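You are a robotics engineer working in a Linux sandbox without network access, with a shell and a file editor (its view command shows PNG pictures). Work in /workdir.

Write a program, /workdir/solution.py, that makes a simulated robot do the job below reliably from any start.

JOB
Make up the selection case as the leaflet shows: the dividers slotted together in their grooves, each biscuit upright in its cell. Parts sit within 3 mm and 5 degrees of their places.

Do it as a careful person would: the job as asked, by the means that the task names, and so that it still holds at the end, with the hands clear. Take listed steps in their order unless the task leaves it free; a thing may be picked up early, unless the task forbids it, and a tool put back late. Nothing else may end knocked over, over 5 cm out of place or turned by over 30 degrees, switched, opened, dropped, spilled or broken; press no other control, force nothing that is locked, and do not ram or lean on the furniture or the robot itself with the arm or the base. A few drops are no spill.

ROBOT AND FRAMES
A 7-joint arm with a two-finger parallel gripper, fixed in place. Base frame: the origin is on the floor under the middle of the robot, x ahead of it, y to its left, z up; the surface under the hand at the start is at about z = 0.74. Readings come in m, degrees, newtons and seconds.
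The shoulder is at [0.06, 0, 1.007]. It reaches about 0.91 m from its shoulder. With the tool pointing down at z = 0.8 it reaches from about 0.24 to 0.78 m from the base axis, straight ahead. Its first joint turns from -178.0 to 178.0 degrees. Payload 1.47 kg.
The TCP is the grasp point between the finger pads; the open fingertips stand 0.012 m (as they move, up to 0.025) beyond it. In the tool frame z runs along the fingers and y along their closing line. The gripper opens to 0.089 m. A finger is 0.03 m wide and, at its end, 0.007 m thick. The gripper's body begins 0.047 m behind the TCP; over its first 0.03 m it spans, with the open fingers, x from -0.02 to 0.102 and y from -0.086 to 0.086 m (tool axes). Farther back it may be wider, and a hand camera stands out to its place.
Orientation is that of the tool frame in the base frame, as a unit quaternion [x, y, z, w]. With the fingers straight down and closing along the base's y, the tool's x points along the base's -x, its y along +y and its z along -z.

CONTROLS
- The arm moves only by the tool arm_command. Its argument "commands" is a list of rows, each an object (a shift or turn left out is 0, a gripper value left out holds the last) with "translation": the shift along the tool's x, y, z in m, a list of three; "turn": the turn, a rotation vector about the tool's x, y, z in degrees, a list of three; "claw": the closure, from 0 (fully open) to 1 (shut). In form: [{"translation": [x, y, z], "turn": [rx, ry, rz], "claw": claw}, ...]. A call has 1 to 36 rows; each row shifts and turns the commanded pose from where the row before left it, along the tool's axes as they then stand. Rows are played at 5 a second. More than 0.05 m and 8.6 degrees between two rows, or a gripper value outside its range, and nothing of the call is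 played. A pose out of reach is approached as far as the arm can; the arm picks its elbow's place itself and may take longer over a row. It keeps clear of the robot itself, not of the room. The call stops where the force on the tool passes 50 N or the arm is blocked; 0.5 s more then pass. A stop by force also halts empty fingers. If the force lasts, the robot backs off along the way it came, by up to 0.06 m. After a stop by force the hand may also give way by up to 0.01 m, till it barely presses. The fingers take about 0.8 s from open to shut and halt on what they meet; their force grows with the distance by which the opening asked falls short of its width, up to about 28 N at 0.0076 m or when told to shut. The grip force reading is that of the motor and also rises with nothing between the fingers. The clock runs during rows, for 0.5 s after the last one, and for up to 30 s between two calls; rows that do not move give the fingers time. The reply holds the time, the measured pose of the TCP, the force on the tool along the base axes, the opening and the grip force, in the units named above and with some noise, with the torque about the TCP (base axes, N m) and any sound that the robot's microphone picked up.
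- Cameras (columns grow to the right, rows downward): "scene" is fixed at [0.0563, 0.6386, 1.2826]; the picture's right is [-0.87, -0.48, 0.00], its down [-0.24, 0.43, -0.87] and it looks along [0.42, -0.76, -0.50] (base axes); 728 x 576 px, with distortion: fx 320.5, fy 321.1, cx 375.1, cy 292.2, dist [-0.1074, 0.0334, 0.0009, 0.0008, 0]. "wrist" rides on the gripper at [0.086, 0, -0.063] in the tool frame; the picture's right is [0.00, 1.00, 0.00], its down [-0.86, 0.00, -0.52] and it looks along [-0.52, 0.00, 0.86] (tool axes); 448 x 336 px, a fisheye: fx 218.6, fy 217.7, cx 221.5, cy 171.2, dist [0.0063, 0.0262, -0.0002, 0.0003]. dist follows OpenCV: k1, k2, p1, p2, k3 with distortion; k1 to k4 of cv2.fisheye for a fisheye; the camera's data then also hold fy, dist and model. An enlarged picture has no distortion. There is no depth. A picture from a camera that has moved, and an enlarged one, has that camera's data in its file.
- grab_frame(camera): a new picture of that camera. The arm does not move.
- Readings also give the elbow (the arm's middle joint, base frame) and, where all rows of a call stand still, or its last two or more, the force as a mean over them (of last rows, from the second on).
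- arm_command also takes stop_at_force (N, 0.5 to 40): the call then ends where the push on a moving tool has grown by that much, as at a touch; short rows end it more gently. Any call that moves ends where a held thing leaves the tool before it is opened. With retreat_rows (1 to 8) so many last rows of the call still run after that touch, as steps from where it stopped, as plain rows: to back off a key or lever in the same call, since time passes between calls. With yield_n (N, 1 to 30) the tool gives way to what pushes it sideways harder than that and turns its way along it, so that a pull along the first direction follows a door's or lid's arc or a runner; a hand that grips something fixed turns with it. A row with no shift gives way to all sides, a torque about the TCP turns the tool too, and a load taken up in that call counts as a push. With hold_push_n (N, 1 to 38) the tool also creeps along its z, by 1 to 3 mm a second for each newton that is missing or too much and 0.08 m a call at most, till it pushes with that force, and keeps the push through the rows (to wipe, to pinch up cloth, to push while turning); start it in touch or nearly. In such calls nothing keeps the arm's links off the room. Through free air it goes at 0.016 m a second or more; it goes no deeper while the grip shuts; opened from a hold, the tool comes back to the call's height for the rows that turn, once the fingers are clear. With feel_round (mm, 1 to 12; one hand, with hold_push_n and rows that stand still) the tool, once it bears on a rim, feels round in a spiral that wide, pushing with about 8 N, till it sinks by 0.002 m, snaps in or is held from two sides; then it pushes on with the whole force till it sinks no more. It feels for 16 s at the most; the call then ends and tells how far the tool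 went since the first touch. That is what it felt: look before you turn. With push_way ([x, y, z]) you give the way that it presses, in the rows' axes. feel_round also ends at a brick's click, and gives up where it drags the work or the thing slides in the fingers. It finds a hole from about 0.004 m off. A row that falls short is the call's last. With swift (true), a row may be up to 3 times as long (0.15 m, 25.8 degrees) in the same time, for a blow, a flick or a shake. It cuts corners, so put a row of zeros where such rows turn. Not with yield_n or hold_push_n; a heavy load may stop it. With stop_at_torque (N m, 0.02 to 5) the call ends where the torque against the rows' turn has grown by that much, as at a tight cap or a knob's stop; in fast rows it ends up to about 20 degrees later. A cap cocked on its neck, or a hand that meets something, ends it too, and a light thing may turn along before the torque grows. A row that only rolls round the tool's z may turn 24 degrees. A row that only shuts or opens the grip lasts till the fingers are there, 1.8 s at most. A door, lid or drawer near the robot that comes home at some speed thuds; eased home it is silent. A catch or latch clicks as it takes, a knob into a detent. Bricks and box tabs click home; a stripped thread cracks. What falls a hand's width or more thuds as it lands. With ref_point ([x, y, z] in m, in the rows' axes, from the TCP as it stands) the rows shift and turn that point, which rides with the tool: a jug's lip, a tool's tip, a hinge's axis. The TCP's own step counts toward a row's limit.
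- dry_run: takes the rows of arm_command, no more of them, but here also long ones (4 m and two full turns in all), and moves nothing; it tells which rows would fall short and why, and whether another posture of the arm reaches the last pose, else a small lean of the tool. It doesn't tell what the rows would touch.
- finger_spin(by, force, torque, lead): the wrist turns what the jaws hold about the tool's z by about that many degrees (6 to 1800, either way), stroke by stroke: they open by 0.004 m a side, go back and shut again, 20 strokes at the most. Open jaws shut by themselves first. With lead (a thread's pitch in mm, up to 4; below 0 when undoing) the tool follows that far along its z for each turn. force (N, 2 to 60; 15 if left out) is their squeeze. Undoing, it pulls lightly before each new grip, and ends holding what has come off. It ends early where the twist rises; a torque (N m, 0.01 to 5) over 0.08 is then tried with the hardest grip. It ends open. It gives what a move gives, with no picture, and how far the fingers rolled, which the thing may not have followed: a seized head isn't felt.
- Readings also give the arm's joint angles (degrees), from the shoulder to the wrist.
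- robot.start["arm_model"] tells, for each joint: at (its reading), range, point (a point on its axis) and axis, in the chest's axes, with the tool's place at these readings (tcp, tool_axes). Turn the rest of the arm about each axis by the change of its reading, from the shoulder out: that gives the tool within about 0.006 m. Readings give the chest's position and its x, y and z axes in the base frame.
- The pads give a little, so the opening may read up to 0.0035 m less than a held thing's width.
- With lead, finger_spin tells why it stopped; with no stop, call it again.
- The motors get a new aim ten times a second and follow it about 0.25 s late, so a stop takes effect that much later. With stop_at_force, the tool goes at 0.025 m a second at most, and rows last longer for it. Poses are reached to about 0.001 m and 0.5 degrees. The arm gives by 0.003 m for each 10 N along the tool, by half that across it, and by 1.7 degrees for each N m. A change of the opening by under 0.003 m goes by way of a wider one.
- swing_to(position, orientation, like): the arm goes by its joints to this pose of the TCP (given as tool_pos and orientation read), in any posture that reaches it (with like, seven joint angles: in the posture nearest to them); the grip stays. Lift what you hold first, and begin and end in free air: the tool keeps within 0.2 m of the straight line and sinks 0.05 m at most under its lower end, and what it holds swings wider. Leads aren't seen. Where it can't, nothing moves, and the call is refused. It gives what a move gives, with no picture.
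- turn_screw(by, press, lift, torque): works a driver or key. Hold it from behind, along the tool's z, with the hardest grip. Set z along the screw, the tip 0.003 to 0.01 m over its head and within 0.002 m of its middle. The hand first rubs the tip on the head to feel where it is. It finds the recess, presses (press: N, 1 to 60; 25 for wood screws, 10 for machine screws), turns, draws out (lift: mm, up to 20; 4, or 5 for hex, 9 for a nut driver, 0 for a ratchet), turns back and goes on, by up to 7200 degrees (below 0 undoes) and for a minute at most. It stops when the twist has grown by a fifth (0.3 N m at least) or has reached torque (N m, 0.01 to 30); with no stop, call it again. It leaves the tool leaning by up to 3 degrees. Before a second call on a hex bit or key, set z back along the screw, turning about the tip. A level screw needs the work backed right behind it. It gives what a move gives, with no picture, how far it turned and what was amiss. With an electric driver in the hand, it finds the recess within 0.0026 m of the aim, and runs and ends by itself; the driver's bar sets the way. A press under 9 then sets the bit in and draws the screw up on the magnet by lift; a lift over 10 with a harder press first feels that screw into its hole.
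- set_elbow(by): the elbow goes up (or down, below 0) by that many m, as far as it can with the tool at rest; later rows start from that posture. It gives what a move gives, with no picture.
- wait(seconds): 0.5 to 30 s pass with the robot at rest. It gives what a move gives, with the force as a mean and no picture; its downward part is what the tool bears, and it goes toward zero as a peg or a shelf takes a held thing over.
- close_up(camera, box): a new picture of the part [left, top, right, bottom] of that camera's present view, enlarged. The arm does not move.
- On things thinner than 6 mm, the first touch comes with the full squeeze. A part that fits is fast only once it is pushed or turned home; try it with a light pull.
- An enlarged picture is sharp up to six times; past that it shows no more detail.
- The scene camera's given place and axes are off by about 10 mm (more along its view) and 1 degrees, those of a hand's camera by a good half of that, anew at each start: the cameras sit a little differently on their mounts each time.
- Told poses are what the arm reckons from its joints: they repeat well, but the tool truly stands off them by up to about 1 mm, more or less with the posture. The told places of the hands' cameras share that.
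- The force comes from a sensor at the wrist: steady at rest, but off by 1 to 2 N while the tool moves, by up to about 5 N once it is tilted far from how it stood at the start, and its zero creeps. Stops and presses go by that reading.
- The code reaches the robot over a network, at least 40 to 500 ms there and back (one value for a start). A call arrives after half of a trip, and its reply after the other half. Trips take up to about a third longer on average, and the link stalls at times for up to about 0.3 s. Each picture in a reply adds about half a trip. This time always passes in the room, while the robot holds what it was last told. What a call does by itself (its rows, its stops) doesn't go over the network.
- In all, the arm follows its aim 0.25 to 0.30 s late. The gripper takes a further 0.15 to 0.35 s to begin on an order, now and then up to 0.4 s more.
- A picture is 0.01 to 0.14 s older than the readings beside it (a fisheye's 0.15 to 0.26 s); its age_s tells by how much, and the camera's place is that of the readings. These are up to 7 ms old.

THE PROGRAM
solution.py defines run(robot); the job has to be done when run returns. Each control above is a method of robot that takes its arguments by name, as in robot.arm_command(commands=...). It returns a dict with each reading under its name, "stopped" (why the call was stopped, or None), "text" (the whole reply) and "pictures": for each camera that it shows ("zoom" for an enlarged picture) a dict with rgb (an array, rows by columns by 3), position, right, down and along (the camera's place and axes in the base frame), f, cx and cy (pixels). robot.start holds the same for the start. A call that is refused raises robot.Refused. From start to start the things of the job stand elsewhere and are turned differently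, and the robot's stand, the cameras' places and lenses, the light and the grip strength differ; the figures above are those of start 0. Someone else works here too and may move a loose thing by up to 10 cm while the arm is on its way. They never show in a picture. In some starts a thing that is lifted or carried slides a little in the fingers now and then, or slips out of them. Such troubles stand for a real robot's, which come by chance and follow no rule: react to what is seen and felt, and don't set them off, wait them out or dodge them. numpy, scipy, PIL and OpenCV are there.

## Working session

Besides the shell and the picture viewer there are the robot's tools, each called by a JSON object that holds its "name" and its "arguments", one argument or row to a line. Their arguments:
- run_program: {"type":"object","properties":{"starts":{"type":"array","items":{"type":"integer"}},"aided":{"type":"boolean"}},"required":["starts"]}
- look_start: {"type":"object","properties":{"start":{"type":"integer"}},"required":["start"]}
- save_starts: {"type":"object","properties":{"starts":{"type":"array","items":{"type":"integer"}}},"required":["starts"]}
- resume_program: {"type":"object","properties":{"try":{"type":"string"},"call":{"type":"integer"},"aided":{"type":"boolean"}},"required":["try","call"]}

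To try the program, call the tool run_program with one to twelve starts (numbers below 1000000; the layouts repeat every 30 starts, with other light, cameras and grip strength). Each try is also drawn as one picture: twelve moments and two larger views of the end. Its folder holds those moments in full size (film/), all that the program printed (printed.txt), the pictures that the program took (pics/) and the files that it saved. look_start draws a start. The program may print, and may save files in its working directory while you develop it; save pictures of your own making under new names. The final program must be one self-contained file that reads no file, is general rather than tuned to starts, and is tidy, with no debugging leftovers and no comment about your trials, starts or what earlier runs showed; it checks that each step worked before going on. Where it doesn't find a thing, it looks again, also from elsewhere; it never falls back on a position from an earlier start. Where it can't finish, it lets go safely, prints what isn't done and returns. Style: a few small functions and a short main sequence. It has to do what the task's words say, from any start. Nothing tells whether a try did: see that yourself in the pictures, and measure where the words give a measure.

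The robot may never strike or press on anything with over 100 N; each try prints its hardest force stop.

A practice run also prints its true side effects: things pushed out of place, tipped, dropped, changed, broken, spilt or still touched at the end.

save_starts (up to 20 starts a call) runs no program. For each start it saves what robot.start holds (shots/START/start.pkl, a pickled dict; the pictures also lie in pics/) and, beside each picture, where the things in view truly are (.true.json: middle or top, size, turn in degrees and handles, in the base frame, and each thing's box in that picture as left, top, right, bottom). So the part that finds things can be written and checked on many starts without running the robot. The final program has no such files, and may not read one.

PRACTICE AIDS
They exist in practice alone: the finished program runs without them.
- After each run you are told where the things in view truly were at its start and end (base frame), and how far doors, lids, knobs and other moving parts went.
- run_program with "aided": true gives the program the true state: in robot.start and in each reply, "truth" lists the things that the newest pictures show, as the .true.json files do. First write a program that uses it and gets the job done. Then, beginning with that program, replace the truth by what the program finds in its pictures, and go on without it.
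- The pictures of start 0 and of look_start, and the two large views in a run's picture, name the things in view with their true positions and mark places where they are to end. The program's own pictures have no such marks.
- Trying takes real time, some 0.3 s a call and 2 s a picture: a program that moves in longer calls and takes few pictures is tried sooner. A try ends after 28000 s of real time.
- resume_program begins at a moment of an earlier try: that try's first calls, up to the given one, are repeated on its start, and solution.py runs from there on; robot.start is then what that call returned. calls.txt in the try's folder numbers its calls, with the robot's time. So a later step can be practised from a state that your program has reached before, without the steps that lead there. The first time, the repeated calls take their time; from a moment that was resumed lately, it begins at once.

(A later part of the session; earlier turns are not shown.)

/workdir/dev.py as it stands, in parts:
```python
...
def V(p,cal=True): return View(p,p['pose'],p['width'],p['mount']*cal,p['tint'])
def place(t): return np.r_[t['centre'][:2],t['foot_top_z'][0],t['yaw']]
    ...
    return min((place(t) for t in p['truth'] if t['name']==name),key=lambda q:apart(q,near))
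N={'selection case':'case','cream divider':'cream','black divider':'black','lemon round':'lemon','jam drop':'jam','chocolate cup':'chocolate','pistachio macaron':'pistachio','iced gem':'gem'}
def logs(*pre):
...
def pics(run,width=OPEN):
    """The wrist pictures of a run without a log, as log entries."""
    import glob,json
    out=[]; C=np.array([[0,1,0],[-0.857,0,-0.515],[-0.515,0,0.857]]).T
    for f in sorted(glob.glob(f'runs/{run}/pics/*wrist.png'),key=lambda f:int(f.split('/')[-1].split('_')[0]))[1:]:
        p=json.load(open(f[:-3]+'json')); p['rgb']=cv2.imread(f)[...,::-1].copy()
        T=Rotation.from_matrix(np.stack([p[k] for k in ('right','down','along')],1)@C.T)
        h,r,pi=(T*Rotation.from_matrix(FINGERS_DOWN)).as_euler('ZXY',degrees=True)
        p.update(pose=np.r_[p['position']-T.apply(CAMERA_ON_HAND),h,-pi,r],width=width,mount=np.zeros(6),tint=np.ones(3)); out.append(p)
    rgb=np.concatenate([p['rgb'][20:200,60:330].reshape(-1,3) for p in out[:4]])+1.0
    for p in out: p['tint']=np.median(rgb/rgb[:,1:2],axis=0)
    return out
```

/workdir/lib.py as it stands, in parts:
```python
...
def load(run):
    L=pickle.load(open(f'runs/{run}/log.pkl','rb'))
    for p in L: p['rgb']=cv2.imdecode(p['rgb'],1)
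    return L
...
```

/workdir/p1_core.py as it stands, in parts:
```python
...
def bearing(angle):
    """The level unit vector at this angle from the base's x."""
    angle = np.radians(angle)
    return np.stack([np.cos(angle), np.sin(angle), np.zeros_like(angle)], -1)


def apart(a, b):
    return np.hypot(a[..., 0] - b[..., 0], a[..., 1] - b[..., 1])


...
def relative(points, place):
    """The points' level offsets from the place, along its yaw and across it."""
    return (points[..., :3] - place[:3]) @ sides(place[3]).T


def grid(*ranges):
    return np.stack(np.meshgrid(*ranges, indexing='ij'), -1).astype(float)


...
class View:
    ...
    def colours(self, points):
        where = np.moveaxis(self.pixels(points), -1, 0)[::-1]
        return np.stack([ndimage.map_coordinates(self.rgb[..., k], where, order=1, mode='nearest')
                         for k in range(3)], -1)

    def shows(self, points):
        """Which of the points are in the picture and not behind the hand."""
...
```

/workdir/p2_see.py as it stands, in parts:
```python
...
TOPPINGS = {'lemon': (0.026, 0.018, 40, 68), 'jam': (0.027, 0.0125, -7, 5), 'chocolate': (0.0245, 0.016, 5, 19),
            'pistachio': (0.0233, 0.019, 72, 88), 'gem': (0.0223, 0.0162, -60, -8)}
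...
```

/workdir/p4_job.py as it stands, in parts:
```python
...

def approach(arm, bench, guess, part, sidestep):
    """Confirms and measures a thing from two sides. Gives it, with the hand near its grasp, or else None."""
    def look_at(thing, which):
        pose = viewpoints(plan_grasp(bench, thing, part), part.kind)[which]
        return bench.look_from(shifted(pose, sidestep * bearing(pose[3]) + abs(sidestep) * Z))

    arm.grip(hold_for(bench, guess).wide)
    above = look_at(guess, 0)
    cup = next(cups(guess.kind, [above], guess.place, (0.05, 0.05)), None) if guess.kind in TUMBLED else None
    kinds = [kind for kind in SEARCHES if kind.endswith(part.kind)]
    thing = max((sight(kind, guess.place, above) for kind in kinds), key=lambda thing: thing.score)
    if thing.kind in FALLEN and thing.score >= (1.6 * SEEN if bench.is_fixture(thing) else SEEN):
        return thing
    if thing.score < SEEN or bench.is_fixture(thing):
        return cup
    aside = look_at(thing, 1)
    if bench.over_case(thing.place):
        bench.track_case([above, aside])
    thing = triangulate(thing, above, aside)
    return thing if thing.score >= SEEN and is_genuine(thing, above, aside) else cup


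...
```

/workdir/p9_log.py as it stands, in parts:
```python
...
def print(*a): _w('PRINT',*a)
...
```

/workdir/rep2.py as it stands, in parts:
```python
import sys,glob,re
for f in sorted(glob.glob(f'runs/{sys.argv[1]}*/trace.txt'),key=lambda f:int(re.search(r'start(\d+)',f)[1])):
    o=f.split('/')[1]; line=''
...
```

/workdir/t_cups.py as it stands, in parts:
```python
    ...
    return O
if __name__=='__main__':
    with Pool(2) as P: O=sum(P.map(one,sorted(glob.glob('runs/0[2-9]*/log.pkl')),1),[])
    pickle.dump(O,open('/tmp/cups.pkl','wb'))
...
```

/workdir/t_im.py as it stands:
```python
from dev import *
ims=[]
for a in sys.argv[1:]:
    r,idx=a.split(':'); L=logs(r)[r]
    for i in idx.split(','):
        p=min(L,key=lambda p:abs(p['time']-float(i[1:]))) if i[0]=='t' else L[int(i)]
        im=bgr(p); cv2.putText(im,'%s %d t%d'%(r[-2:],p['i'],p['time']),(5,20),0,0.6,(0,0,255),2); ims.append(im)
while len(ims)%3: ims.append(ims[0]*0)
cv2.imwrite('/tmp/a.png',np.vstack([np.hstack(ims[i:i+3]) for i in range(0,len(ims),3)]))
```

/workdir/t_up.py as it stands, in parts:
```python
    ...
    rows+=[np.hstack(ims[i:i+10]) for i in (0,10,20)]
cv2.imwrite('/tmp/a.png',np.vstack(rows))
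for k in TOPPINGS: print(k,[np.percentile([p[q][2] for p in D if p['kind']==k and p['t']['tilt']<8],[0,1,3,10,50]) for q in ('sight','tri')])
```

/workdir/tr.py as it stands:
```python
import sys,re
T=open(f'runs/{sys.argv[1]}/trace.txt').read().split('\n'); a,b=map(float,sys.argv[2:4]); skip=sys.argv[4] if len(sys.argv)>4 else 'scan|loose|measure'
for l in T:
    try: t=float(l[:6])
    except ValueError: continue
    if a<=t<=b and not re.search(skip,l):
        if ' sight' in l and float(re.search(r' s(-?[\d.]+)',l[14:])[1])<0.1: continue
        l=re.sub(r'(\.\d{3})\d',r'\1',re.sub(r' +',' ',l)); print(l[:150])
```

```bash
cd /workdir && cat > mk_tum.py <<'E'
from dev import *
import glob
D=[]
for f in sorted(glob.glob('runs/0[2-9]*/log.pkl')):
    r=f.split('/')[1]
    if r<'053' and 'CUP' not in open(f.replace('log.pkl','trace.txt')).read(): continue
    L=logs(r)[r]; seen={}
    for p in L:
        if 'approach' not in p.get('tag','') or 'width' not in p: continue
        cs=[place(t) for t in p['truth'] if t['name']=='selection case']
        for t in p['truth']:
            k=N.get(t['name'])
            if k not in TOPPINGS or t['tilt']<15: continue
            c=np.array(t['centre']); d=apart(c,np.array(p['position'])); key=(k,tuple((c*250).round()),t['tilt']//8)
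            if d<0.06 and V(p).shows(c+0.022*bearing(np.arange(0,360,30))).all() and seen.get(key,0)<2:
                seen[key]=seen.get(key,0)+1; on=bool(cs) and np.abs(relative(c,cs[0])).max()<0.1
                D.append(dict({q:p[q] for q in p if q!='truth'},kind=k,t=t,d=d,on=on,n=seen[key],case=cs[0] if cs else None,rgb=cv2.imencode('.png',p['rgb'])[1]))
pickle.dump(D,open('tum.pkl','wb')); print(len(D),sum(p['on'] for p in D))
E
cat > t_tum.py <<'E'
from dev import *
D=pickle.load(open('tum.pkl','rb'))
for j,p in enumerate(D): p['rgb']=cv2.imdecode(p['rgb'],1); p['j']=j
def crop(p,txt=''):
    c=np.array(p['t']['centre']); pl=c+grid(*[np.arange(-.036,.0359,.0006)]*2,[0])[:,:,0]; im=V(p).colours(pl); im=255*(im/np.percentile(im,99.5))**0.8
    im=np.clip(im,0,255).astype(np.uint8)[...,::-1].copy(); cv2.putText(im,'%d:%d %s'%(p['j'],p['t']['tilt'],txt),(1,10),0,0.35,(255,255,255),1); return im
def sheet(ims,n=11):
    while len(ims)%n: ims.append(ims[0]*0)
    cv2.imwrite('/tmp/a.png',np.vstack([np.hstack(ims[i:i+n]) for i in range(0,len(ims),n)]))
if __name__=='__main__': sheet([crop(p) for p in sorted(D,key=lambda p:(p['kind'],p['t']['tilt'])) if p['on'] and p['n']==1 and p['run']>'053'][:66])
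E
python3 mk_tum.py && python3 t_tum.py
```

```text
191 89
```

View /tmp/a.png

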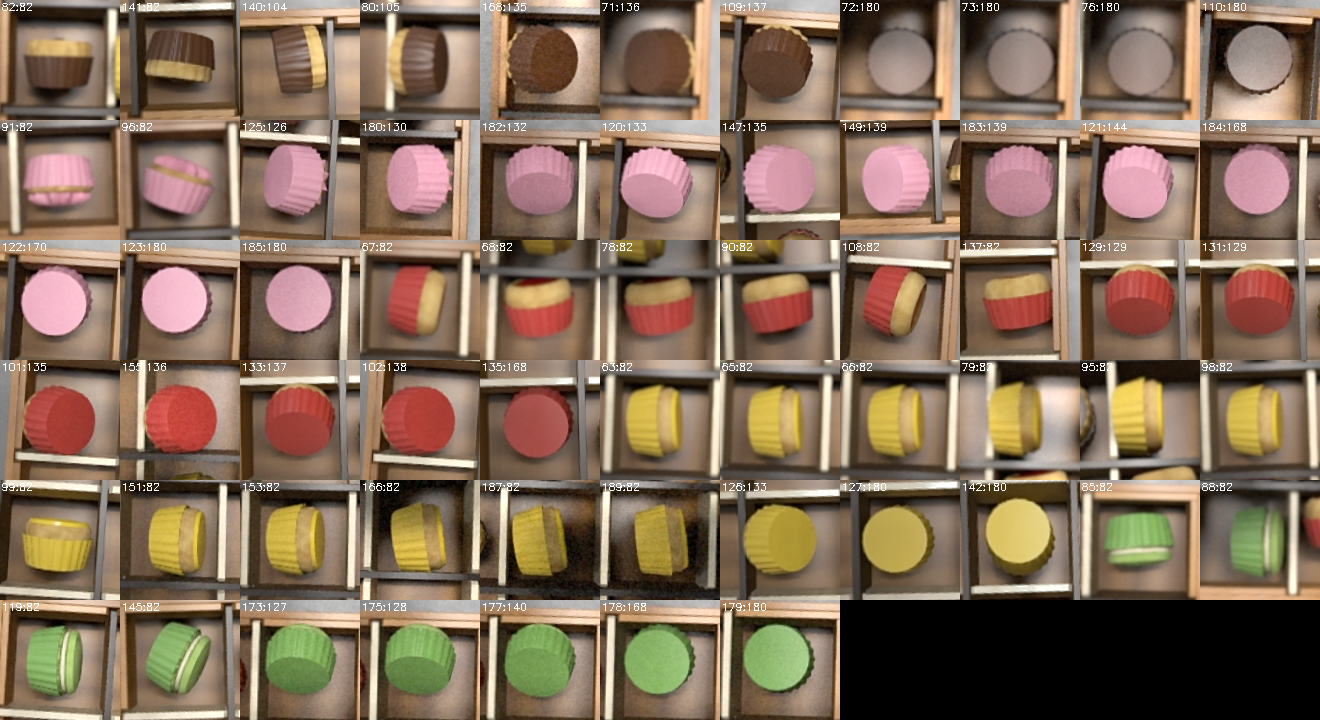

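```bash
cd /workdir && python3 - <<'E'
from dev import *
for r in ('053_start6001','053_start348','053_start6008'):
    L=logs(r)[r]; keys={}; last={}
    for p in L:
        for t in p['truth']:
            for k,v in t.items():
                kk=(k,v) if isinstance(v,(str,bool)) else k
                keys.setdefault(kk,(p['time'],t['name']))
            if t['name'] in('selection case','baking tray'):
                c=np.array(t['centre'])
                if t['name'] in last and apart(c,last[t['name']])>0.012: print(r[9:],p['time'],t['name'][-4:],((c-last[t['name']])*1e3).round()[:2],end='; ')
                last[t['name']]=c
    print('\n',r,{k:v for k,v in keys.items() if v[0]>200})
print([t for t in p['truth'] if 'lemon' in t['name']])
E
grep -h spot runs/053_start6008/trace.txt | cut -c1-32 | tr -s ' ' | head -24 | tr '\n' ' '
```

```text
 053_start6001 {}
348 1035.5 case [  5. -34.]; 348 1092.2 case [  0. -12.]; 348 2386.9 case [-58. -63.]; 348 2386.9 tray [-38. -64.]; 
 053_start348 {}

 053_start6008 {('name', 'teal t-shirt'): (211.4, 'teal t-shirt'), 'corners': (211.4, 'teal t-shirt'), 'top_z': (211.4, 'teal t-shirt'), 'own_corners': (211.4, 'teal t-shirt'), 'lies_open': (211.4, 'teal t-shirt'), 'neck': (211.4, 'teal t-shirt')}
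[{'name': 'lemon round', 'centre': [0.498, 0.168, 0.765], 'size': [0.041, 0.041, 0.027], 'yaw': -29.0, 'tilt': 82, 'foot_top_z': [0.74, 0.791]}]
 383.6 spot [0.672 0.079 0.74   422.8 spot [0.714 0.091 0.74   458.4 spot [0.714 0.091 0.74   492.9 spot [0.714 0.091 0.74   529.1 spot [0.714 0.091 0.74   565.2 spot [0.714 0.091 0.74   601.4 spot [0.714 0.091 0.74   637.3 spot [0.714 0.091 0.74   673.3 spot [0.714 0.091 0.74   709.2 spot [0.714 0.091 0.74   745.3 spot [0.714 0.091 0.74   779.9 spot [0.714 0.091 0.74  1215.0 spot [0.66 0.0835 0.7 1256.2 spot [ 0.666 -0.1685  1409.2 spot [ 0.558 -0.1692  1448.0 spot [ 0.528 -0.0485  1489.5 spot [ 0.534 -0.0365  2004.1 spot [0.66 0.0835 0.7 2046.3 spot [ 0.66 -0.0425  2081.8 spot [ 0.66 -0.0425  2117.8 spot [ 0.66 -0.0425  2153.8 spot [ 0.66 -0.0425  2191.7 spot [ 0.66 -0.0425  2228.6 spot [ 0.66 -0.0425  
```

```bash
cd /workdir && python3 tr.py 053_start348 2335 2392 'measure|sight|tri' | cut -c1-140; echo; python3 tr.py 053_start348 1005 1040 'measure|sight|tri|loose' | cut -c1-140; echo; python3 tr.py 053_start6008 1180 1500 'measure|sight|tri|loose|scan|SET' | cut -c1-130;  python3 t_im.py 053_start348:t2345,t2380,t2387
```

```text
2339.4 loose cho(0.65,-0.08)0.37 gem(0.77,0.01)0.49 gem(0.67,-0.13)0.49 tumled(0.65,-0.08)0.25 tumled(0.80,0.10)0.40
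2352.8 top_to_left CUP 282 tumbled pistachio [ 0.799 0.098 0.742 -92.953 ] s0.25 err [-0.8 -7.8 7. ] dyaw -86.0 tilt 82
2359.9 lower [ 0.2 -0.3 1.6] [0.5, -1.1, 1.8]
2368.5 picked [ 0.794 0.103 0.796 -2.929 9.851 0.712] 0.028 26.4
2368.5 spot [0.66 0.001 0.74 0. ]
2368.5 SET_DOWN
2372.8 lower [ 0.2 -1.2 51.6] [1.4, 0.9, 1.8]
2378.7 UNWIND [ 0.5 -0.1 1.02 0.35 62.1 -0.08] [8.7, -24.0, -39.7, 162.3, -45.4, -24.0, 14.9]

1015.4 top_to_left CUP 139 tumbled chocolate [0.742 0.268 0.742 0. ] s0.25 err [ 0.5 -0.6 -4. ] dyaw 65.0 tilt 180
1023.6 lower [0.3 0.5 6.4] [0.8, -0.5, 0.2]
1028.0 picked [ 0.737 0.266 0.795 -2.194 4.821 -0.366] 0.035 7.8
1028.0 spot [0.66 0.01 0.74 0. ]
1028.0 SET_DOWN
1029.8 STOP stopped in row 6: the held thing left the tool; the commanded pose is now the me [0.708, 0.194, 0.828] 0.032
1031.6 scan

1204.0 top_to_left CUP 116 tumbled chocolate [ 0.493 0.093 0.742 -83.516] s0.25 err [-0.5 -1.2 5. ] dyaw -32.5 tilt 135
1211.3 lower [-0.5 -0. 0.9] [-0.3, -0.6, 0.0]
1215.0 picked [ 0.493 0.094 0.794 96.076 -0.008 -0.161] 0.033 26.8
1215.0 spot [0.66 0.083 0.74 0. ]
1224.1 lower [ 0.1 0.4 27.6] [-1.2, 0.3, 0.1]
1231.4 UNWIND [ 0.5 -0.1 1.02 0.1 62.1 -0.06] [-71.1, -17.9, 31.4, 155.6, -67.0, -44.8, 46.8]
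1244.0 top_to_left CUP 118 tumbled chocolate [0.678 0.08 0.74 0. ] s0.25 err [1.6 1. 0. ] dyaw -24.0 tilt 180
1251.9 lower [-0.4 0.4 -0.4] [-0.7, -0.5, -0.1]
1256.2 picked [ 0.672 0.080 0.769 -0.019 20.035 -0.112] 0.036 8.3
1256.2 spot [ 0.666 -0.168 0.74 0. ]
1263.1 lower [ 0.9 -0.3 20.2] [-1.3, -0.4, -0.6]
1270.1 UNWIND [ 0.5 -0.1 1.02 0.02 61.85 0.26] [-39.4, -15.9, 1.7, 157.1, -65.4, -36.9, 40.8]
1384.5 UNWIND [ 0.5 -0.1 1.02 90.17 14.87 0.06] [-45.3, -1.8, 25.0, 109.8, 15.0, 77.6, -114.4]
1396.7 top_to_left CUP 141 tumbled chocolate [ 0.671 -0.169 0.742 173.936] s0.25 err [-11.5 1.8 -2. ] dyaw -25.1 tilt 180
1405.5 lower [0.7 0.3 0.4] [0.0, -0.6, 0.2]
1409.2 picked [ 0.676 -0.169 0.773 -6.288 -14.753 0.342] 0.036 7.7
1409.2 spot [ 0.558 -0.169 0.74 0. ]
1417.2 lower [ 0.2 0.2 16.8] [-1.2, -0.4, 0.1]
1423.9 UNWIND [ 0.5 -0.1 1.02 0.14 61.75 -0.22] [-143.8, 37.5, 137.5, 163.8, 32.8, -21.5, -52.8]
1434.7 top_to_left CUP 142 tumbled chocolate [ 0.539 -0.168 0.74 -172.551] s0.25 err [-15.6 0. 7. ] dyaw 85.4 tilt 82
1444.3 lower [-0.9 -0.3 0.8] [-1.0, -0.6, -0.2]
1448.0 picked [ 0.533 -0.168 0.772 7.808 20.096 0.014] 0.035 4.6
1448.0 spot [ 0.528 -0.048 0.74 0. ]
1455.2 lower [-0.6 -0.8 15. ] [-2.1, -0.4, 0.4]
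1461.6 UNWIND [ 0.5 -0.1 1.02 -0.22 62.01 -0.14] [6.7, -26.9, -14.7, 146.5, 129.1, 3.0, -138.1]
1475.6 top_to_left CUP 144 tumbled chocolate [ 0.522 -0.048 0.74 0. ] s0.25 err [ 1.2 1.2 -4. ] dyaw 34.0 tilt 0
1484.9 lower [ 0.2 -0.4 0.7] [-1.0, -0.5, -0.4]
1489.5 picked [ 0.517 -0.048 0.772 -0. 20.281 0. ] 0.036 7.4
1489.5 spot [ 0.534 -0.036 0.74 0. ]
1496.6 lower [-0.5 -0.8 20.4] [-1.4, -0.5, -0.1]
```

```bash
cd /workdir && wc -l p1_core.py p2_see.py p3_plan.py p4_job.py && cat p1_core.py
```

```text
  141 p1_core.py
  337 p2_see.py
  353 p3_plan.py
  348 p4_job.py
 1179 total
"""Makes up the selection case: two cream dividers, two black ones across them, then nine biscuits.

A hand pose is (x, y, z, heading, lean, roll): the TCP, the bearing of the camera's side of the hand, the
tilt of the fingers toward that bearing and their tilt across it. The place of a thing is (x, y, z, yaw),
with z at its foot. Lengths are in metres, angles in degrees.
"""
import contextlib
import itertools
from collections import namedtuple

import cv2
import numpy as np
from scipy import ndimage
from scipy.optimize import least_squares
from scipy.spatial.transform import Rotation

TABLE = 0.74
CASE_HALF, CASE_HEIGHT, CASE_FLOOR, PITCH = 0.1, 0.03, TABLE + 0.006, 0.062
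DIVIDER_LENGTH, DIVIDER_THICK, DIVIDER_HEIGHT, RACK_FLOOR = 0.189, 0.004, 0.024, TABLE + 0.008
LEAFLET_HALF, LEAFLET_HEIGHT, LEAFLET_SLANT = 0.21, 0.265, 27
BISCUIT_RADIUS, BISCUIT_HEIGHT = 0.0205, 0.027
BENCH_MIDDLE, BENCH_SPAN = np.array([0.6, 0.1, TABLE, 0.0]), (0.38, 0.54, 0)
OPEN, TRAVEL_HEIGHT, RAKING_LEAN, FORBIDDEN, SEEN = 0.089, 0.825, 40, 1000, 0.16
SHOULDER, CAMERA_ON_HAND = np.array([0.06, 0.0, 1.007]), np.array([0.086, 0.0, -0.063])
REST, EASY_JOINTS = np.array([0.5, -0.1, 1.02, 90, 0, 0]), [-12, 0, 0, 105, 0, 70, -102]
FINGERS_DOWN = np.diag([1.0, -1.0, -1.0])
Z = np.array([0.0, 0.0, 1.0])

# The leaflet's steps. Places are in cells from the middle of the case, along its labelled wall and across it.
Part = namedtuple('Part', 'kind along across turn foot', defaults=[0, CASE_FLOOR])
PARTS = [Part('cream', 0, 0.5), Part('cream', 0, -0.5), Part('black', 0.5, 0, 90), Part('black', -0.5, 0, 90),
         Part('lemon', 0, 0), Part('jam', -1, 0), Part('jam', 1, 0), Part('chocolate', 0, 1), Part('chocolate', 0, -1),
         Part('pistachio', -1, 1), Part('pistachio', 1, -1), Part('gem', 1, 1), Part('gem', -1, -1)]
CASE_WALLS = [(0, 1.55, 0), (0, -1.55, 0), (1.55, 0, 90), (-1.55, 0, 90)]
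Thing = namedtuple('Thing', 'kind place score')


class Trouble(Exception):
    """A step did not go as it should."""


class OutOfReach(Trouble):
    """No pose of the hand gets to a place."""


class EmptyHanded(Trouble):
    """The fingers shut on nothing."""


class Missing(Trouble):
    """A part is nowhere to be seen."""


# ---------------------------------------------------------------- geometry

def wrap(angle, period=360):
    return (angle + period / 2) % period - period / 2


def bearing(angle):
    """The level unit vector at this angle from the base's x."""
    angle = np.radians(angle)
    return np.stack([np.cos(angle), np.sin(angle), np.zeros_like(angle)], -1)


def apart(a, b):
    return np.hypot(a[..., 0] - b[..., 0], a[..., 1] - b[..., 1])


def sides(yaw):
    """The level unit vectors along this yaw and across it."""
    return bearing(yaw + np.array([0, 90]))


def relative(points, place):
    """The points' level offsets from the place, along its yaw and across it."""
    return (points[..., :3] - place[:3]) @ sides(place[3]).T


def grid(*ranges):
    return np.stack(np.meshgrid(*ranges, indexing='ij'), -1).astype(float)


def axes(pose):
    """The tool's axes, as columns, for one hand pose or many."""
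    angles = np.asarray(pose)[..., [3, 5, 4]] * [1, 1, -1]
    return Rotation.from_euler('ZXY', angles, degrees=True).as_matrix() @ FINGERS_DOWN


def shifted(pose, shift):
    return np.concatenate([pose[..., :3] + shift, pose[..., 3:]], -1)


def fingertip(opening):
    """How far the fingertips stand beyond the TCP; they swing on links."""
    return np.sqrt(0.055 ** 2 - (opening / 2 - 0.009) ** 2) - 0.03


# ---------------------------------------------------------------- pictures

class View:
    """A picture of the wrist camera, read at points of the room."""

    def __init__(self, picture, pose, opening, mount, tint):
        self.picture, self.pose, self.opening = picture, pose, opening
        self.rgb = np.minimum(picture['rgb'] / tint, 255 / tint.max()).astype(np.float32)
        self.rgb += 3 * np.maximum(self.rgb.min(-1, keepdims=True) - 230 / tint.max(), 0)  # what burns out is brighter
        self.remount(mount)

    def remount(self, mount):
        """Corrects the told camera by a shift and a turn in its own axes."""
        told = np.stack([self.picture[key] for key in ('right', 'down', 'along')], 1)
        self.eye = self.pose[:3] + axes(self.pose) @ CAMERA_ON_HAND + told @ mount[:3]
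        self.axes = told @ Rotation.from_rotvec(mount[3:]).as_matrix()

    def pixels(self, points):
        rays = (points - self.eye) @ self.axes
        off_axis = np.hypot(rays[..., :1], rays[..., 1:2]) + 1e-12
        angle = np.arctan2(off_axis, rays[..., 2:])
        flat = rays[..., :2] / off_axis * angle * np.polyval([*self.picture['dist'][::-1], 1], angle ** 2)
        return flat * [self.picture['f'], self.picture['fy']] + [self.picture['cx'], self.picture['cy']]

    def colours(self, points):
        where = np.moveaxis(self.pixels(points), -1, 0)[::-1]
        return np.stack([ndimage.map_coordinates(self.rgb[..., k], where, order=1, mode='nearest')
                         for k in range(3)], -1)

    def shows(self, points):
        """Which of the points are in the picture and not behind the hand."""
        half = np.array(self.rgb.shape[1::-1]) / 2
        offset = self.pixels(points) - half
        shown = (np.abs(offset) < half - 3).all(-1) & (np.linalg.norm(offset, axis=-1) < 1.04 * half[0])
        tool = axes(self.pose)
        eye, rays = (self.eye - self.pose[:3]) @ tool, (points - self.eye) @ tool
        slope = rays / np.maximum(-rays[..., :1], 1e-6)
        shown &= eye[2] + slope[..., 2] * (eye[0] - 0.04) > -0.044
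        for face in (0.016, 0.008, 0.0, -0.008, -0.016):
            hit = eye + slope * (eye[0] - face)
            up, out = fingertip(self.opening) - hit[..., 2], np.abs(hit[..., 1]) - self.opening / 2
            shown &= (up < -0.003) | (out < -0.003) | (out > np.interp(up, [0, 0.03, 0.06], [0.01, 0.02, 0.06]))
        return shown
```

```bash
cd /workdir && cat p2_see.py
```

```text
def top_view(views, points):
    """The colours at the points, each from the nearest view that shows it, and NaN where none does."""
    distance = np.array([np.where(view.shows(points), apart(points, view.eye), np.inf) for view in views])
    rgb = np.full(points.shape, np.nan, np.float32)
    for view, own in zip(views, (distance == distance.min(0)) & np.isfinite(distance)):
        rgb[own] = view.colours(points[own])
    return rgb


# ---------------------------------------------------------------- finding and measuring things

STANDING, FALLEN = ('cream', 'black'), ('fallen cream', 'fallen black')
DIVIDERS = STANDING + FALLEN
HEMMED_BY = {'cream': 'black', 'fallen cream': 'cream', 'fallen black': 'black'}
# for each biscuit the height and the radius of its topping, and the range of hues that it shows
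TOPPINGS = {'lemon': (0.026, 0.018, 40, 68), 'jam': (0.027, 0.0125, -7, 5), 'chocolate': (0.0245, 0.016, 5, 19),
            'pistachio': (0.0233, 0.019, 72, 88), 'gem': (0.0223, 0.0162, -60, -8)}
DOUGH = (20, 45)
# a biscuit that lies on its side or upside down is known by the hue of its paper cup
TUMBLED = {'tumbled lemon': 49, 'tumbled jam': 1, 'tumbled chocolate': 15, 'tumbled pistachio': 95, 'tumbled gem': -16}
# for each kind a mix of red, green and blue that is higher inside its outline than outside
TONES = {'case': (0.7, 0.0, -0.7), 'leaflet': (1.0, 0.0, -0.4), 'cream': (-1.0, 1.8, -0.35), 'black': (-1.2, 0.0, 0.7),
         'lemon': (0.2, 0.4, -0.35), 'jam': (0.15, -0.65, 0.4), 'chocolate': (-0.8, -0.6, 1.15),
         'pistachio': (-0.3, 0.8, -0.3), 'gem': (0.4, -1.0, 0.6),
         'fallen cream': (-1.0, 1.8, -0.35), 'fallen black': (-1.2, 0.0, 0.7)}
# from close by a black divider can gleam brighter than what is round it, so hue counts for more there
SHEEN = (-0.3, -0.3, 0.8)
# for the rough search: its step, how far inside and outside the outline it looks, and its step of yaw
SEARCHES = {'case': (0.004, 0.004, 0.006, 3), 'leaflet': (0.004, 0.005, 0.008, 1.5),
            **dict.fromkeys(STANDING, (0.002, 0.002, 0.008, 2)), **dict.fromkeys(FALLEN, (0.003, 0.005, 0.006, 2)),
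            **dict.fromkeys(TOPPINGS, (0.0015, 0.004, 0.002, 360))}


def rectangle(length, width, yaw, counts):
    """Points along the ends and sides of a level rectangle about the origin, and their outward normals."""
    points, normals = [], []
    for side in range(4):
        out, half, count = bearing(yaw + 90 * side), np.roll([length, width], side) / 2, counts[side % 2]
        along = (np.arange(count) - (count - 1) / 2) * 2 * (half[1] - 0.001) / count
        points.append(half[0] * out + np.outer(along, np.cross(Z, out)))
        normals.append(np.tile(out, (count, 1)))
    return np.concatenate(points), np.concatenate(normals)


def outline(kind, yaw):
    """The level edge by which a thing is known, with its foot at the origin: points and outward normals."""
    if kind in TOPPINGS:
        height, radius = TOPPINGS[kind][:2]
        normals = bearing(np.arange(0, 360, 5))
        return radius * normals + height * Z, normals
    if kind == 'leaflet':
        along = np.linspace(-LEAFLET_HALF, LEAFLET_HALF, 211)
        return np.outer(along, bearing(yaw + 90)), np.tile(-bearing(yaw), (len(along), 1))
    if kind == 'case':
        points, normals = rectangle(2 * CASE_HALF, 2 * CASE_HALF, yaw, (24, 24))
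        return points + CASE_HEIGHT * Z, normals
    width, height = (DIVIDER_HEIGHT, DIVIDER_THICK) if kind in FALLEN else (DIVIDER_THICK, DIVIDER_HEIGHT)
    points, normals = rectangle(DIVIDER_LENGTH - 0.002, width, yaw, (9, 45))
    return points + height * Z, normals


def top_of(kind):
    return outline(kind, 0)[0][0, 2] * Z


def tone(kind, rgb):
    return np.sqrt(rgb + 10) @ np.float32(TONES[kind])


def soften(step):
    return step / (1 + np.abs(step))


def match_map(windows, inner, outer):
    """For each window of a map of tones, how evenly the tone falls from its inner to its outer pixels."""
    total = squares = 0
    for a, b in zip(inner, outer):
        step = cv2.patchNaNs(soften(windows[..., a[0], a[1]] - windows[..., b[0], b[1]]))
        total, squares = total + step / len(inner), squares + step * step / len(inner)
    return total - 0.6 * np.sqrt(np.abs(squares - total ** 2))


def candidates(kind, views, middle, span):
    """The places within the span (x, y, yaw) of the middle that look most like this kind, with their scores."""
    step, inside, outside, turn = SEARCHES[kind]
    edge = outline(kind, 0)[0]
    margin = int((np.linalg.norm(edge[:, :2], axis=1).max() + outside) / step) + 1
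    counts = (np.array(span[:2]) / step).astype(int) + margin
    plane = middle[:3] + grid(*(step * np.arange(-count, count + 1) for count in counts), edge[:1, 2])[:, :, 0]
    tones = cv2.GaussianBlur(tone(kind, top_view(views, plane)), (3, 3), 0)
    windows = np.lib.stride_tricks.sliding_window_view(tones, (2 * margin + 1,) * 2)
    plane = plane[margin:-margin, margin:-margin]
    best, best_yaw = np.zeros((2, *plane.shape[:2]))
    for yaw in middle[3] + turn * np.arange(-(span[2] // turn), span[2] // turn + 1):
        points, normals = (part[::3, :2] / step for part in outline(kind, yaw))
        inner, outer = (np.rint(points + gap * normals).astype(int) + margin for gap in (-inside, outside))
        score = match_map(windows, inner, outer)
        best_yaw[score > best] = yaw
        best = np.maximum(best, score)
    while best.max() > 0.1:
        peak = np.unravel_index(best.argmax(), best.shape)
        place = np.r_[plane[peak][:2], middle[2], best_yaw[peak]]
        yield Thing(kind, place, best[peak])
        best[(np.abs(relative(plane, place)) < [0.025 if kind in TOPPINGS else 0.15, 0.025]).all(-1)] = 0


def contrast(kind, view, points, gaps):
    """How much more like this kind the view looks a gap inside of the points than a gap outside."""
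    step = np.sqrt(view.colours(points - gaps) + 10) - np.sqrt(view.colours(points + gaps) + 10)
    return soften(step @ TONES[kind] + (step @ SHEEN + 0.6 * np.abs(step[..., 1]) if 'black' in kind else 0))


def refine(kind, place, views, freedom, edges=None, reach=14):
    """Moves the place (along, across, round: as far as each is free) to where its outline, or the edges that face
    the given ways, fit best."""
    moves = np.r_[np.c_[sides(place[3]), [0, 0]], [[0, 0, 0, 500]]]
    rough = [(0.001, 0.0007, reach)] if kind in DIVIDERS else [(0.002, 0.002, 4), (0.0012, 0.0007, 3)]
    for gap, step, count in rough + [(0.0008, 0.0002, 3)]:
        steps, scores = step * np.arange(-count, count + 1), []
        changes = grid(*(steps if free else [0] for free in freedom)).reshape(-1, 3) @ moves
        turns = Rotation.from_euler('z', -changes[:, 3:], degrees=True).as_matrix()
        for view in views:
            points, normals = outline(kind, place[3])
            if kind == 'case':  # the foot of a wall that faces the camera shows too
                facing = ((view.eye - place[:3] - points) * normals).sum(1) > 0
                points, normals = np.r_[points, points[facing] * [1, 1, 0]], np.r_[normals, normals[facing]]
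            used = view.shows(place[:3] + points) & (edges is None or np.inner(normals, edges).max(1) > 0.5)
            moved = points[used] @ turns + (place + changes)[:, None, :3]
            scores.append(contrast(kind, view, moved, gap * normals[used] @ turns))
        scores = np.concatenate(scores, 1)
        if scores.shape[1] < 5:
            return Thing(kind, place, 0.0)
        best = scores.mean(1).argmax()
        place = place + changes[best]
    return Thing(kind, place, scores[best].mean() - 0.6 * scores[best].std())


def measure(kind, guess, views):
    """The case or a biscuit within a few millimetres of the guess."""
    return refine(kind, guess, views, (1, 1, kind == 'case'))


def toward(place, eye):
    """The level unit vectors along and across the place that point to the eye's side of it."""
    return sides(place[3]) * np.sign(relative(eye, place))[:, None]


def slide_to_end(kind, place, width, view):
    """A divider, moved lengthwise till its nearer end is at the edge where the strip stops standing out."""
    along, across = toward(place, view.eye)
    spans = np.arange(0.04, 0.135, 0.001)
    line = place[:3] + top_of(kind) + np.outer(spans, along)
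    ridge = np.array([[contrast(kind, view, line + side * width / 2, side * gap) for gap in (0.0007, 0.0012, 0.002)]
                      for side in (across, -across)]).max(1).mean(0)
    fit = np.cumsum(ridge - 0.45 * np.median(ridge[:30])) + 5 * contrast(kind, view, line, 0.0015 * along)
    return refine(kind, shifted(place, (spans[fit.argmax()] - DIVIDER_LENGTH / 2) * along), [view], (1, 0, 0), [along])


def measure_standing(kind, guess, view):
    """A divider on its edge, from above. Shadows can pass for a black one, so it has to show more clearly."""
    across = sides(guess[3])[1]
    flanks = refine(kind, guess, [view], (0, 1, 1), [across, -across])
    end = slide_to_end(kind, flanks.place, DIVIDER_THICK, view)
    return end._replace(score=min(1.5 * end.score, flanks.score) - 0.1 * (kind == 'black'))


def face_marks(place, view):
    """How much more the left half of a fallen divider's face looks notched than its right, and how streaky it is."""
    steps = np.arange(-160, 161) * 0.0005
    points = place[:3] + DIVIDER_THICK * Z + grid(steps, np.linspace(0.009, -0.009, 7)) @ sides(place[3])
    face = np.sqrt(view.colours(points) + 10)
    halves = np.array([face[:, :3], face[:, 4:]]).mean(2)
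    cuts = ((halves[:, 8:-8] - halves[:, :-16]) * (halves[:, 8:-8] - halves[:, 16:])).sum(-1)
    left, right = sum(np.sqrt(cuts[:, np.abs(steps[8:-8] - notch) < 0.005].max(1, initial=0))
                      for notch in (-PITCH / 2, PITCH / 2))
    return left - right, np.median(np.abs(np.diff(face[..., 1], 2)).max(1))


def measure_fallen(kind, guess, view):
    """A divider on its face, with the edge that belongs on top to the left of its yaw. Its width tells its height."""
    across = sides(guess[3])[1]
    guess = refine(kind, guess, [view], (0, 1, 1), [across, -across]).place
    left, right = (refine(kind, guess, [view], (0, 1, 1), [edge], reach=6) for edge in (across, -across))
    place, width = (left.place + right.place) / 2, DIVIDER_HEIGHT + (left.place - right.place)[:3] @ across
    ray = view.eye - place[:3] - top_of(kind)
    rise = np.clip(ray[2] * (1 - DIVIDER_HEIGHT / width), TABLE - place[2], TABLE + 0.035 - place[2])
    end = slide_to_end(kind, shifted(place, rise * (Z + ray @ across / ray[2] * across)), DIVIDER_HEIGHT, view)
    notched, streaky = face_marks(end.place, view)
    score = min(1.5 * end.score, min(left.score, right.score) + 0.18, 0.13 * abs(notched), 0.7 - 0.6 * streaky) - 0.1
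    return Thing(kind, end.place + [0, 0, 0, 180 * ((notched > 0) != (kind == 'fallen cream'))], score)


def locate(kind, guess, view):
    """The thing near the guess in a close view, taken to stand at the guess's height."""
    rough = candidates(kind, [view], guess, (0.03, 0.03, 0) if kind in TOPPINGS else (0.008, 0.016, 6))
    starts = [thing.place for thing in itertools.islice(rough, 1)]
    if kind in TOPPINGS:
        return measure(kind, starts[0], [view]) if starts else Thing(kind, guess, 0.0)
    measure_divider = measure_fallen if kind in FALLEN else measure_standing
    return max((measure_divider(kind, start, view) for start in [guess, *starts]), key=lambda thing: thing.score)


def sight(kind, guess, view):
    """The thing near the guess in a view from above; a biscuit may stand low or up on something."""
    if kind not in TOPPINGS:
        return locate(kind, guess, view)
    found = [locate(kind, np.r_[guess[:2], foot, 0], view) for foot in (guess[2], TABLE + 0.015, TABLE + CASE_HEIGHT)]
    return max((thing for thing in found if has_topping(kind, thing.place, [view])),
               key=lambda thing: thing.score, default=Thing(kind, guess, 0.0))


def triangulate(thing, above, aside):
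    """A thing that was sighted from above, at the height where the line of sight of a second view meets that one."""
    kind, place, _ = thing
    far = -toward(place, aside.eye)[1]
    if kind in STANDING:
        other = refine(kind, shifted(place, 0.003 * far), [aside], (0, 1, 1), [far])
    else:
        other = locate(kind, place, aside)
    rays = np.array([above.eye - place[:3], aside.eye - other.place[:3]]) - top_of(kind)
    first, second = rays / rays[:, 2:]
    way = far if kind in STANDING else first - second
    rise = np.clip((other.place - place)[:3] @ way / ((first - second) @ way), TABLE - place[2], 0.035)
    thing = locate(kind, shifted(place, rise * (Z if kind in STANDING else first)), above)
    return thing._replace(score=min(thing.score, other.score + 0.08 * (kind in TOPPINGS)))


def chroma(rgb):
    """Colours as complex numbers: the size is the saturation and the angle the hue, which glare leaves alone."""
    rgb = np.nan_to_num(rgb)
    return rgb @ np.exp(2j * np.pi * np.arange(3) / 3) / (rgb.max(-1) + 1)


def topping(kind, place, views, share):
    """The colours on this share of the radius of a biscuit's top."""
    height, radius = TOPPINGS[kind][:2]
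    disc = np.multiply.outer(np.linspace(0.2, share, 4) * radius, bearing(np.arange(0, 360, 20)))
    return chroma(top_view(views, place[:3] + disc + height * Z))


def hue_within(colours, low, high):
    return (np.abs(np.angle(colours, deg=True) - (low + high) / 2) < (high - low) / 2) & (np.abs(colours) > 0.06)


def has_topping(kind, place, views):
    return hue_within(topping(kind, place, views, 0.6).mean(), *TOPPINGS[kind][2:])


def is_genuine(thing, above, aside):
    """Tells a black divider from a shadow by its dark flank, and a biscuit's top from its paper cup by the dough
    under it or, on a macaron, by its even hue."""
    kind, place, _ = thing
    if kind in STANDING:
        face = grid(np.linspace(-0.08, 0.08, 33), [0.002], [0.012, 0.016, 0.02]) @ [*toward(place, aside.eye), Z]
        shade = np.median(aside.colours(place[:3] + face)[..., 1]) / np.median(aside.rgb[..., 1])
        return kind == 'cream' or shade < 0.42
    if kind == 'pistachio':
        return hue_within(topping(kind, place, [above], 0.85), *TOPPINGS[kind][2:]).mean() > 0.75
    x, y, _ = aside.eye - place[:3]
    front = 0.019 * bearing(np.degrees(np.arctan2(y, x)) + np.arange(-30, 31, 3))
    bands = place[:3] + front + np.multiply.outer(np.arange(0.015, 0.025, 0.0005), [Z])
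    return hue_within(chroma(aside.colours(bands)).mean(1), *DOUGH).any()


def cups(kind, views, middle, span):
    """Patches of the colour and size of a tumbled biscuit's paper cup. The yaw is that of its axis if it lies level."""
    plane = middle[:3] + grid(*(np.arange(-half, half, 0.001) for half in span[:2]), [0.025])[:, :, 0]
    colour = chroma(cv2.blur(top_view(views, plane), (3, 3))) / np.exp(1j * np.radians(TUMBLED[kind]))
    alike = (np.abs(np.angle(colour, deg=True)) < 7) & (np.abs(colour) > 0.11)
    labels, count = ndimage.label(ndimage.binary_opening(ndimage.binary_closing(alike), iterations=4))
    for label in range(count):
        points = plane[labels == label + 1, :2]
        variances, directions = np.linalg.eigh(np.cov(points.T))
        if 0.0035 ** 2 < variances[0] and 0.007 ** 2 < variances[1] < 0.015 ** 2:
            yaw = np.degrees(np.arctan2(*directions[::-1, 0])) if variances[1] > 1.6 * variances[0] else 0
            yield Thing(kind, np.r_[points.mean(0), middle[2], yaw], 0.25)


def search(kind, views):
    """Places on the table that look like this kind. Dividers may lie high, so each view is searched alone."""
    if kind in DIVIDERS:
        found = [candidates(kind, [view], np.r_[BENCH_MIDDLE[0], view.eye[1], RACK_FLOOR, 0], (0.3, 0.15, 90))
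                 for view in views]
    else:
        found = [(cups if kind in TUMBLED else candidates)(kind, views, shifted(BENCH_MIDDLE, 0.002 * Z), BENCH_SPAN)]
    return [thing for things in found for thing in itertools.islice(things, 40)]


def coincide(thing, place):
    """Whether the thing is roughly at this place."""
    if thing.kind not in DIVIDERS:
        return apart(thing.place, place) < 0.02
    parallel = abs(wrap(thing.place[3] - place[3], 180)) < 7
    return parallel and (np.abs(relative(thing.place, place)) < [0.07, 0.017]).all()


def grain_yaw(case, views):
    """The case's yaw, turned so that it runs with the grain of its floor, as its labelled wall does."""
    steps = np.linspace(-0.06, 0.06, 61)
    floor = case[:3] + 0.006 * Z + grid(steps, steps) @ sides(case[3])
    nearest = min(views, key=lambda view: apart(view.eye, case))
    shade = np.log(nearest.colours(floor)[..., 1] + 10)
    stripes = [shade.mean(axis) for axis in (0, 1)]
    ripple = [np.abs(ndimage.gaussian_filter1d(line, 2, order=2))[5:-5].mean() for line in stripes]
    return case[3] + 90 * np.argmax(ripple)


def rim_sightings(view, case, reach):
    """Points of the case's rim (along, across), the pixels where that edge shows, and its normals there."""
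    points, normals = outline('case', case[3])
    points += case[:3]
    steps, step = np.linspace(-reach, reach, 41, retstep=True)
    rgb = view.colours(points[:, None] + steps[:, None] * normals[:, None])
    fall = ndimage.gaussian_filter1d(rgb[..., 2] - rgb[..., 0], max(1, 0.0006 / step), order=1, mode='nearest') / step
    clear = view.shows(points) & (fall.max(1) > 3000) & (((view.eye - points) * normals).sum(1) < 0)
    points, normals, found = points[clear], normals[clear], steps[fall.argmax(1)][clear]
    along = view.pixels(points + 0.001 * np.cross(Z, normals)) - view.pixels(points)
    across = along[:, ::-1] * [1, -1] / np.linalg.norm(along, axis=1, keepdims=True)
    return relative(points, case), view.pixels(points + found[:, None] * normals), across


def calibrate(views, case):
    """How the camera sits on its mount and where the case is, from the case's rim in several views."""
    def errors(state, sightings):
        middle = np.r_[state[:2], TABLE + CASE_HEIGHT]
        for view, (rim, pixels, across) in zip(views, sightings):
            view.remount(state[3:])
            yield ((view.pixels(middle + rim @ sides(state[2])) - pixels) * across).sum(1)

    state = np.r_[case[[0, 1, 3]], np.zeros(6)]
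    for reach in (0.02, 0.008, 0.004, 0.003):
        sightings = [rim_sightings(view, np.r_[state[:2], TABLE, state[2]], reach) for view in views]
        state = least_squares(lambda guess: np.concatenate([*errors(guess, sightings), 30 * guess[3:]]), state,
                              loss='soft_l1', f_scale=0.3, x_scale='jac').x
    return state[3:], np.r_[state[:2], TABLE, state[2]]
```

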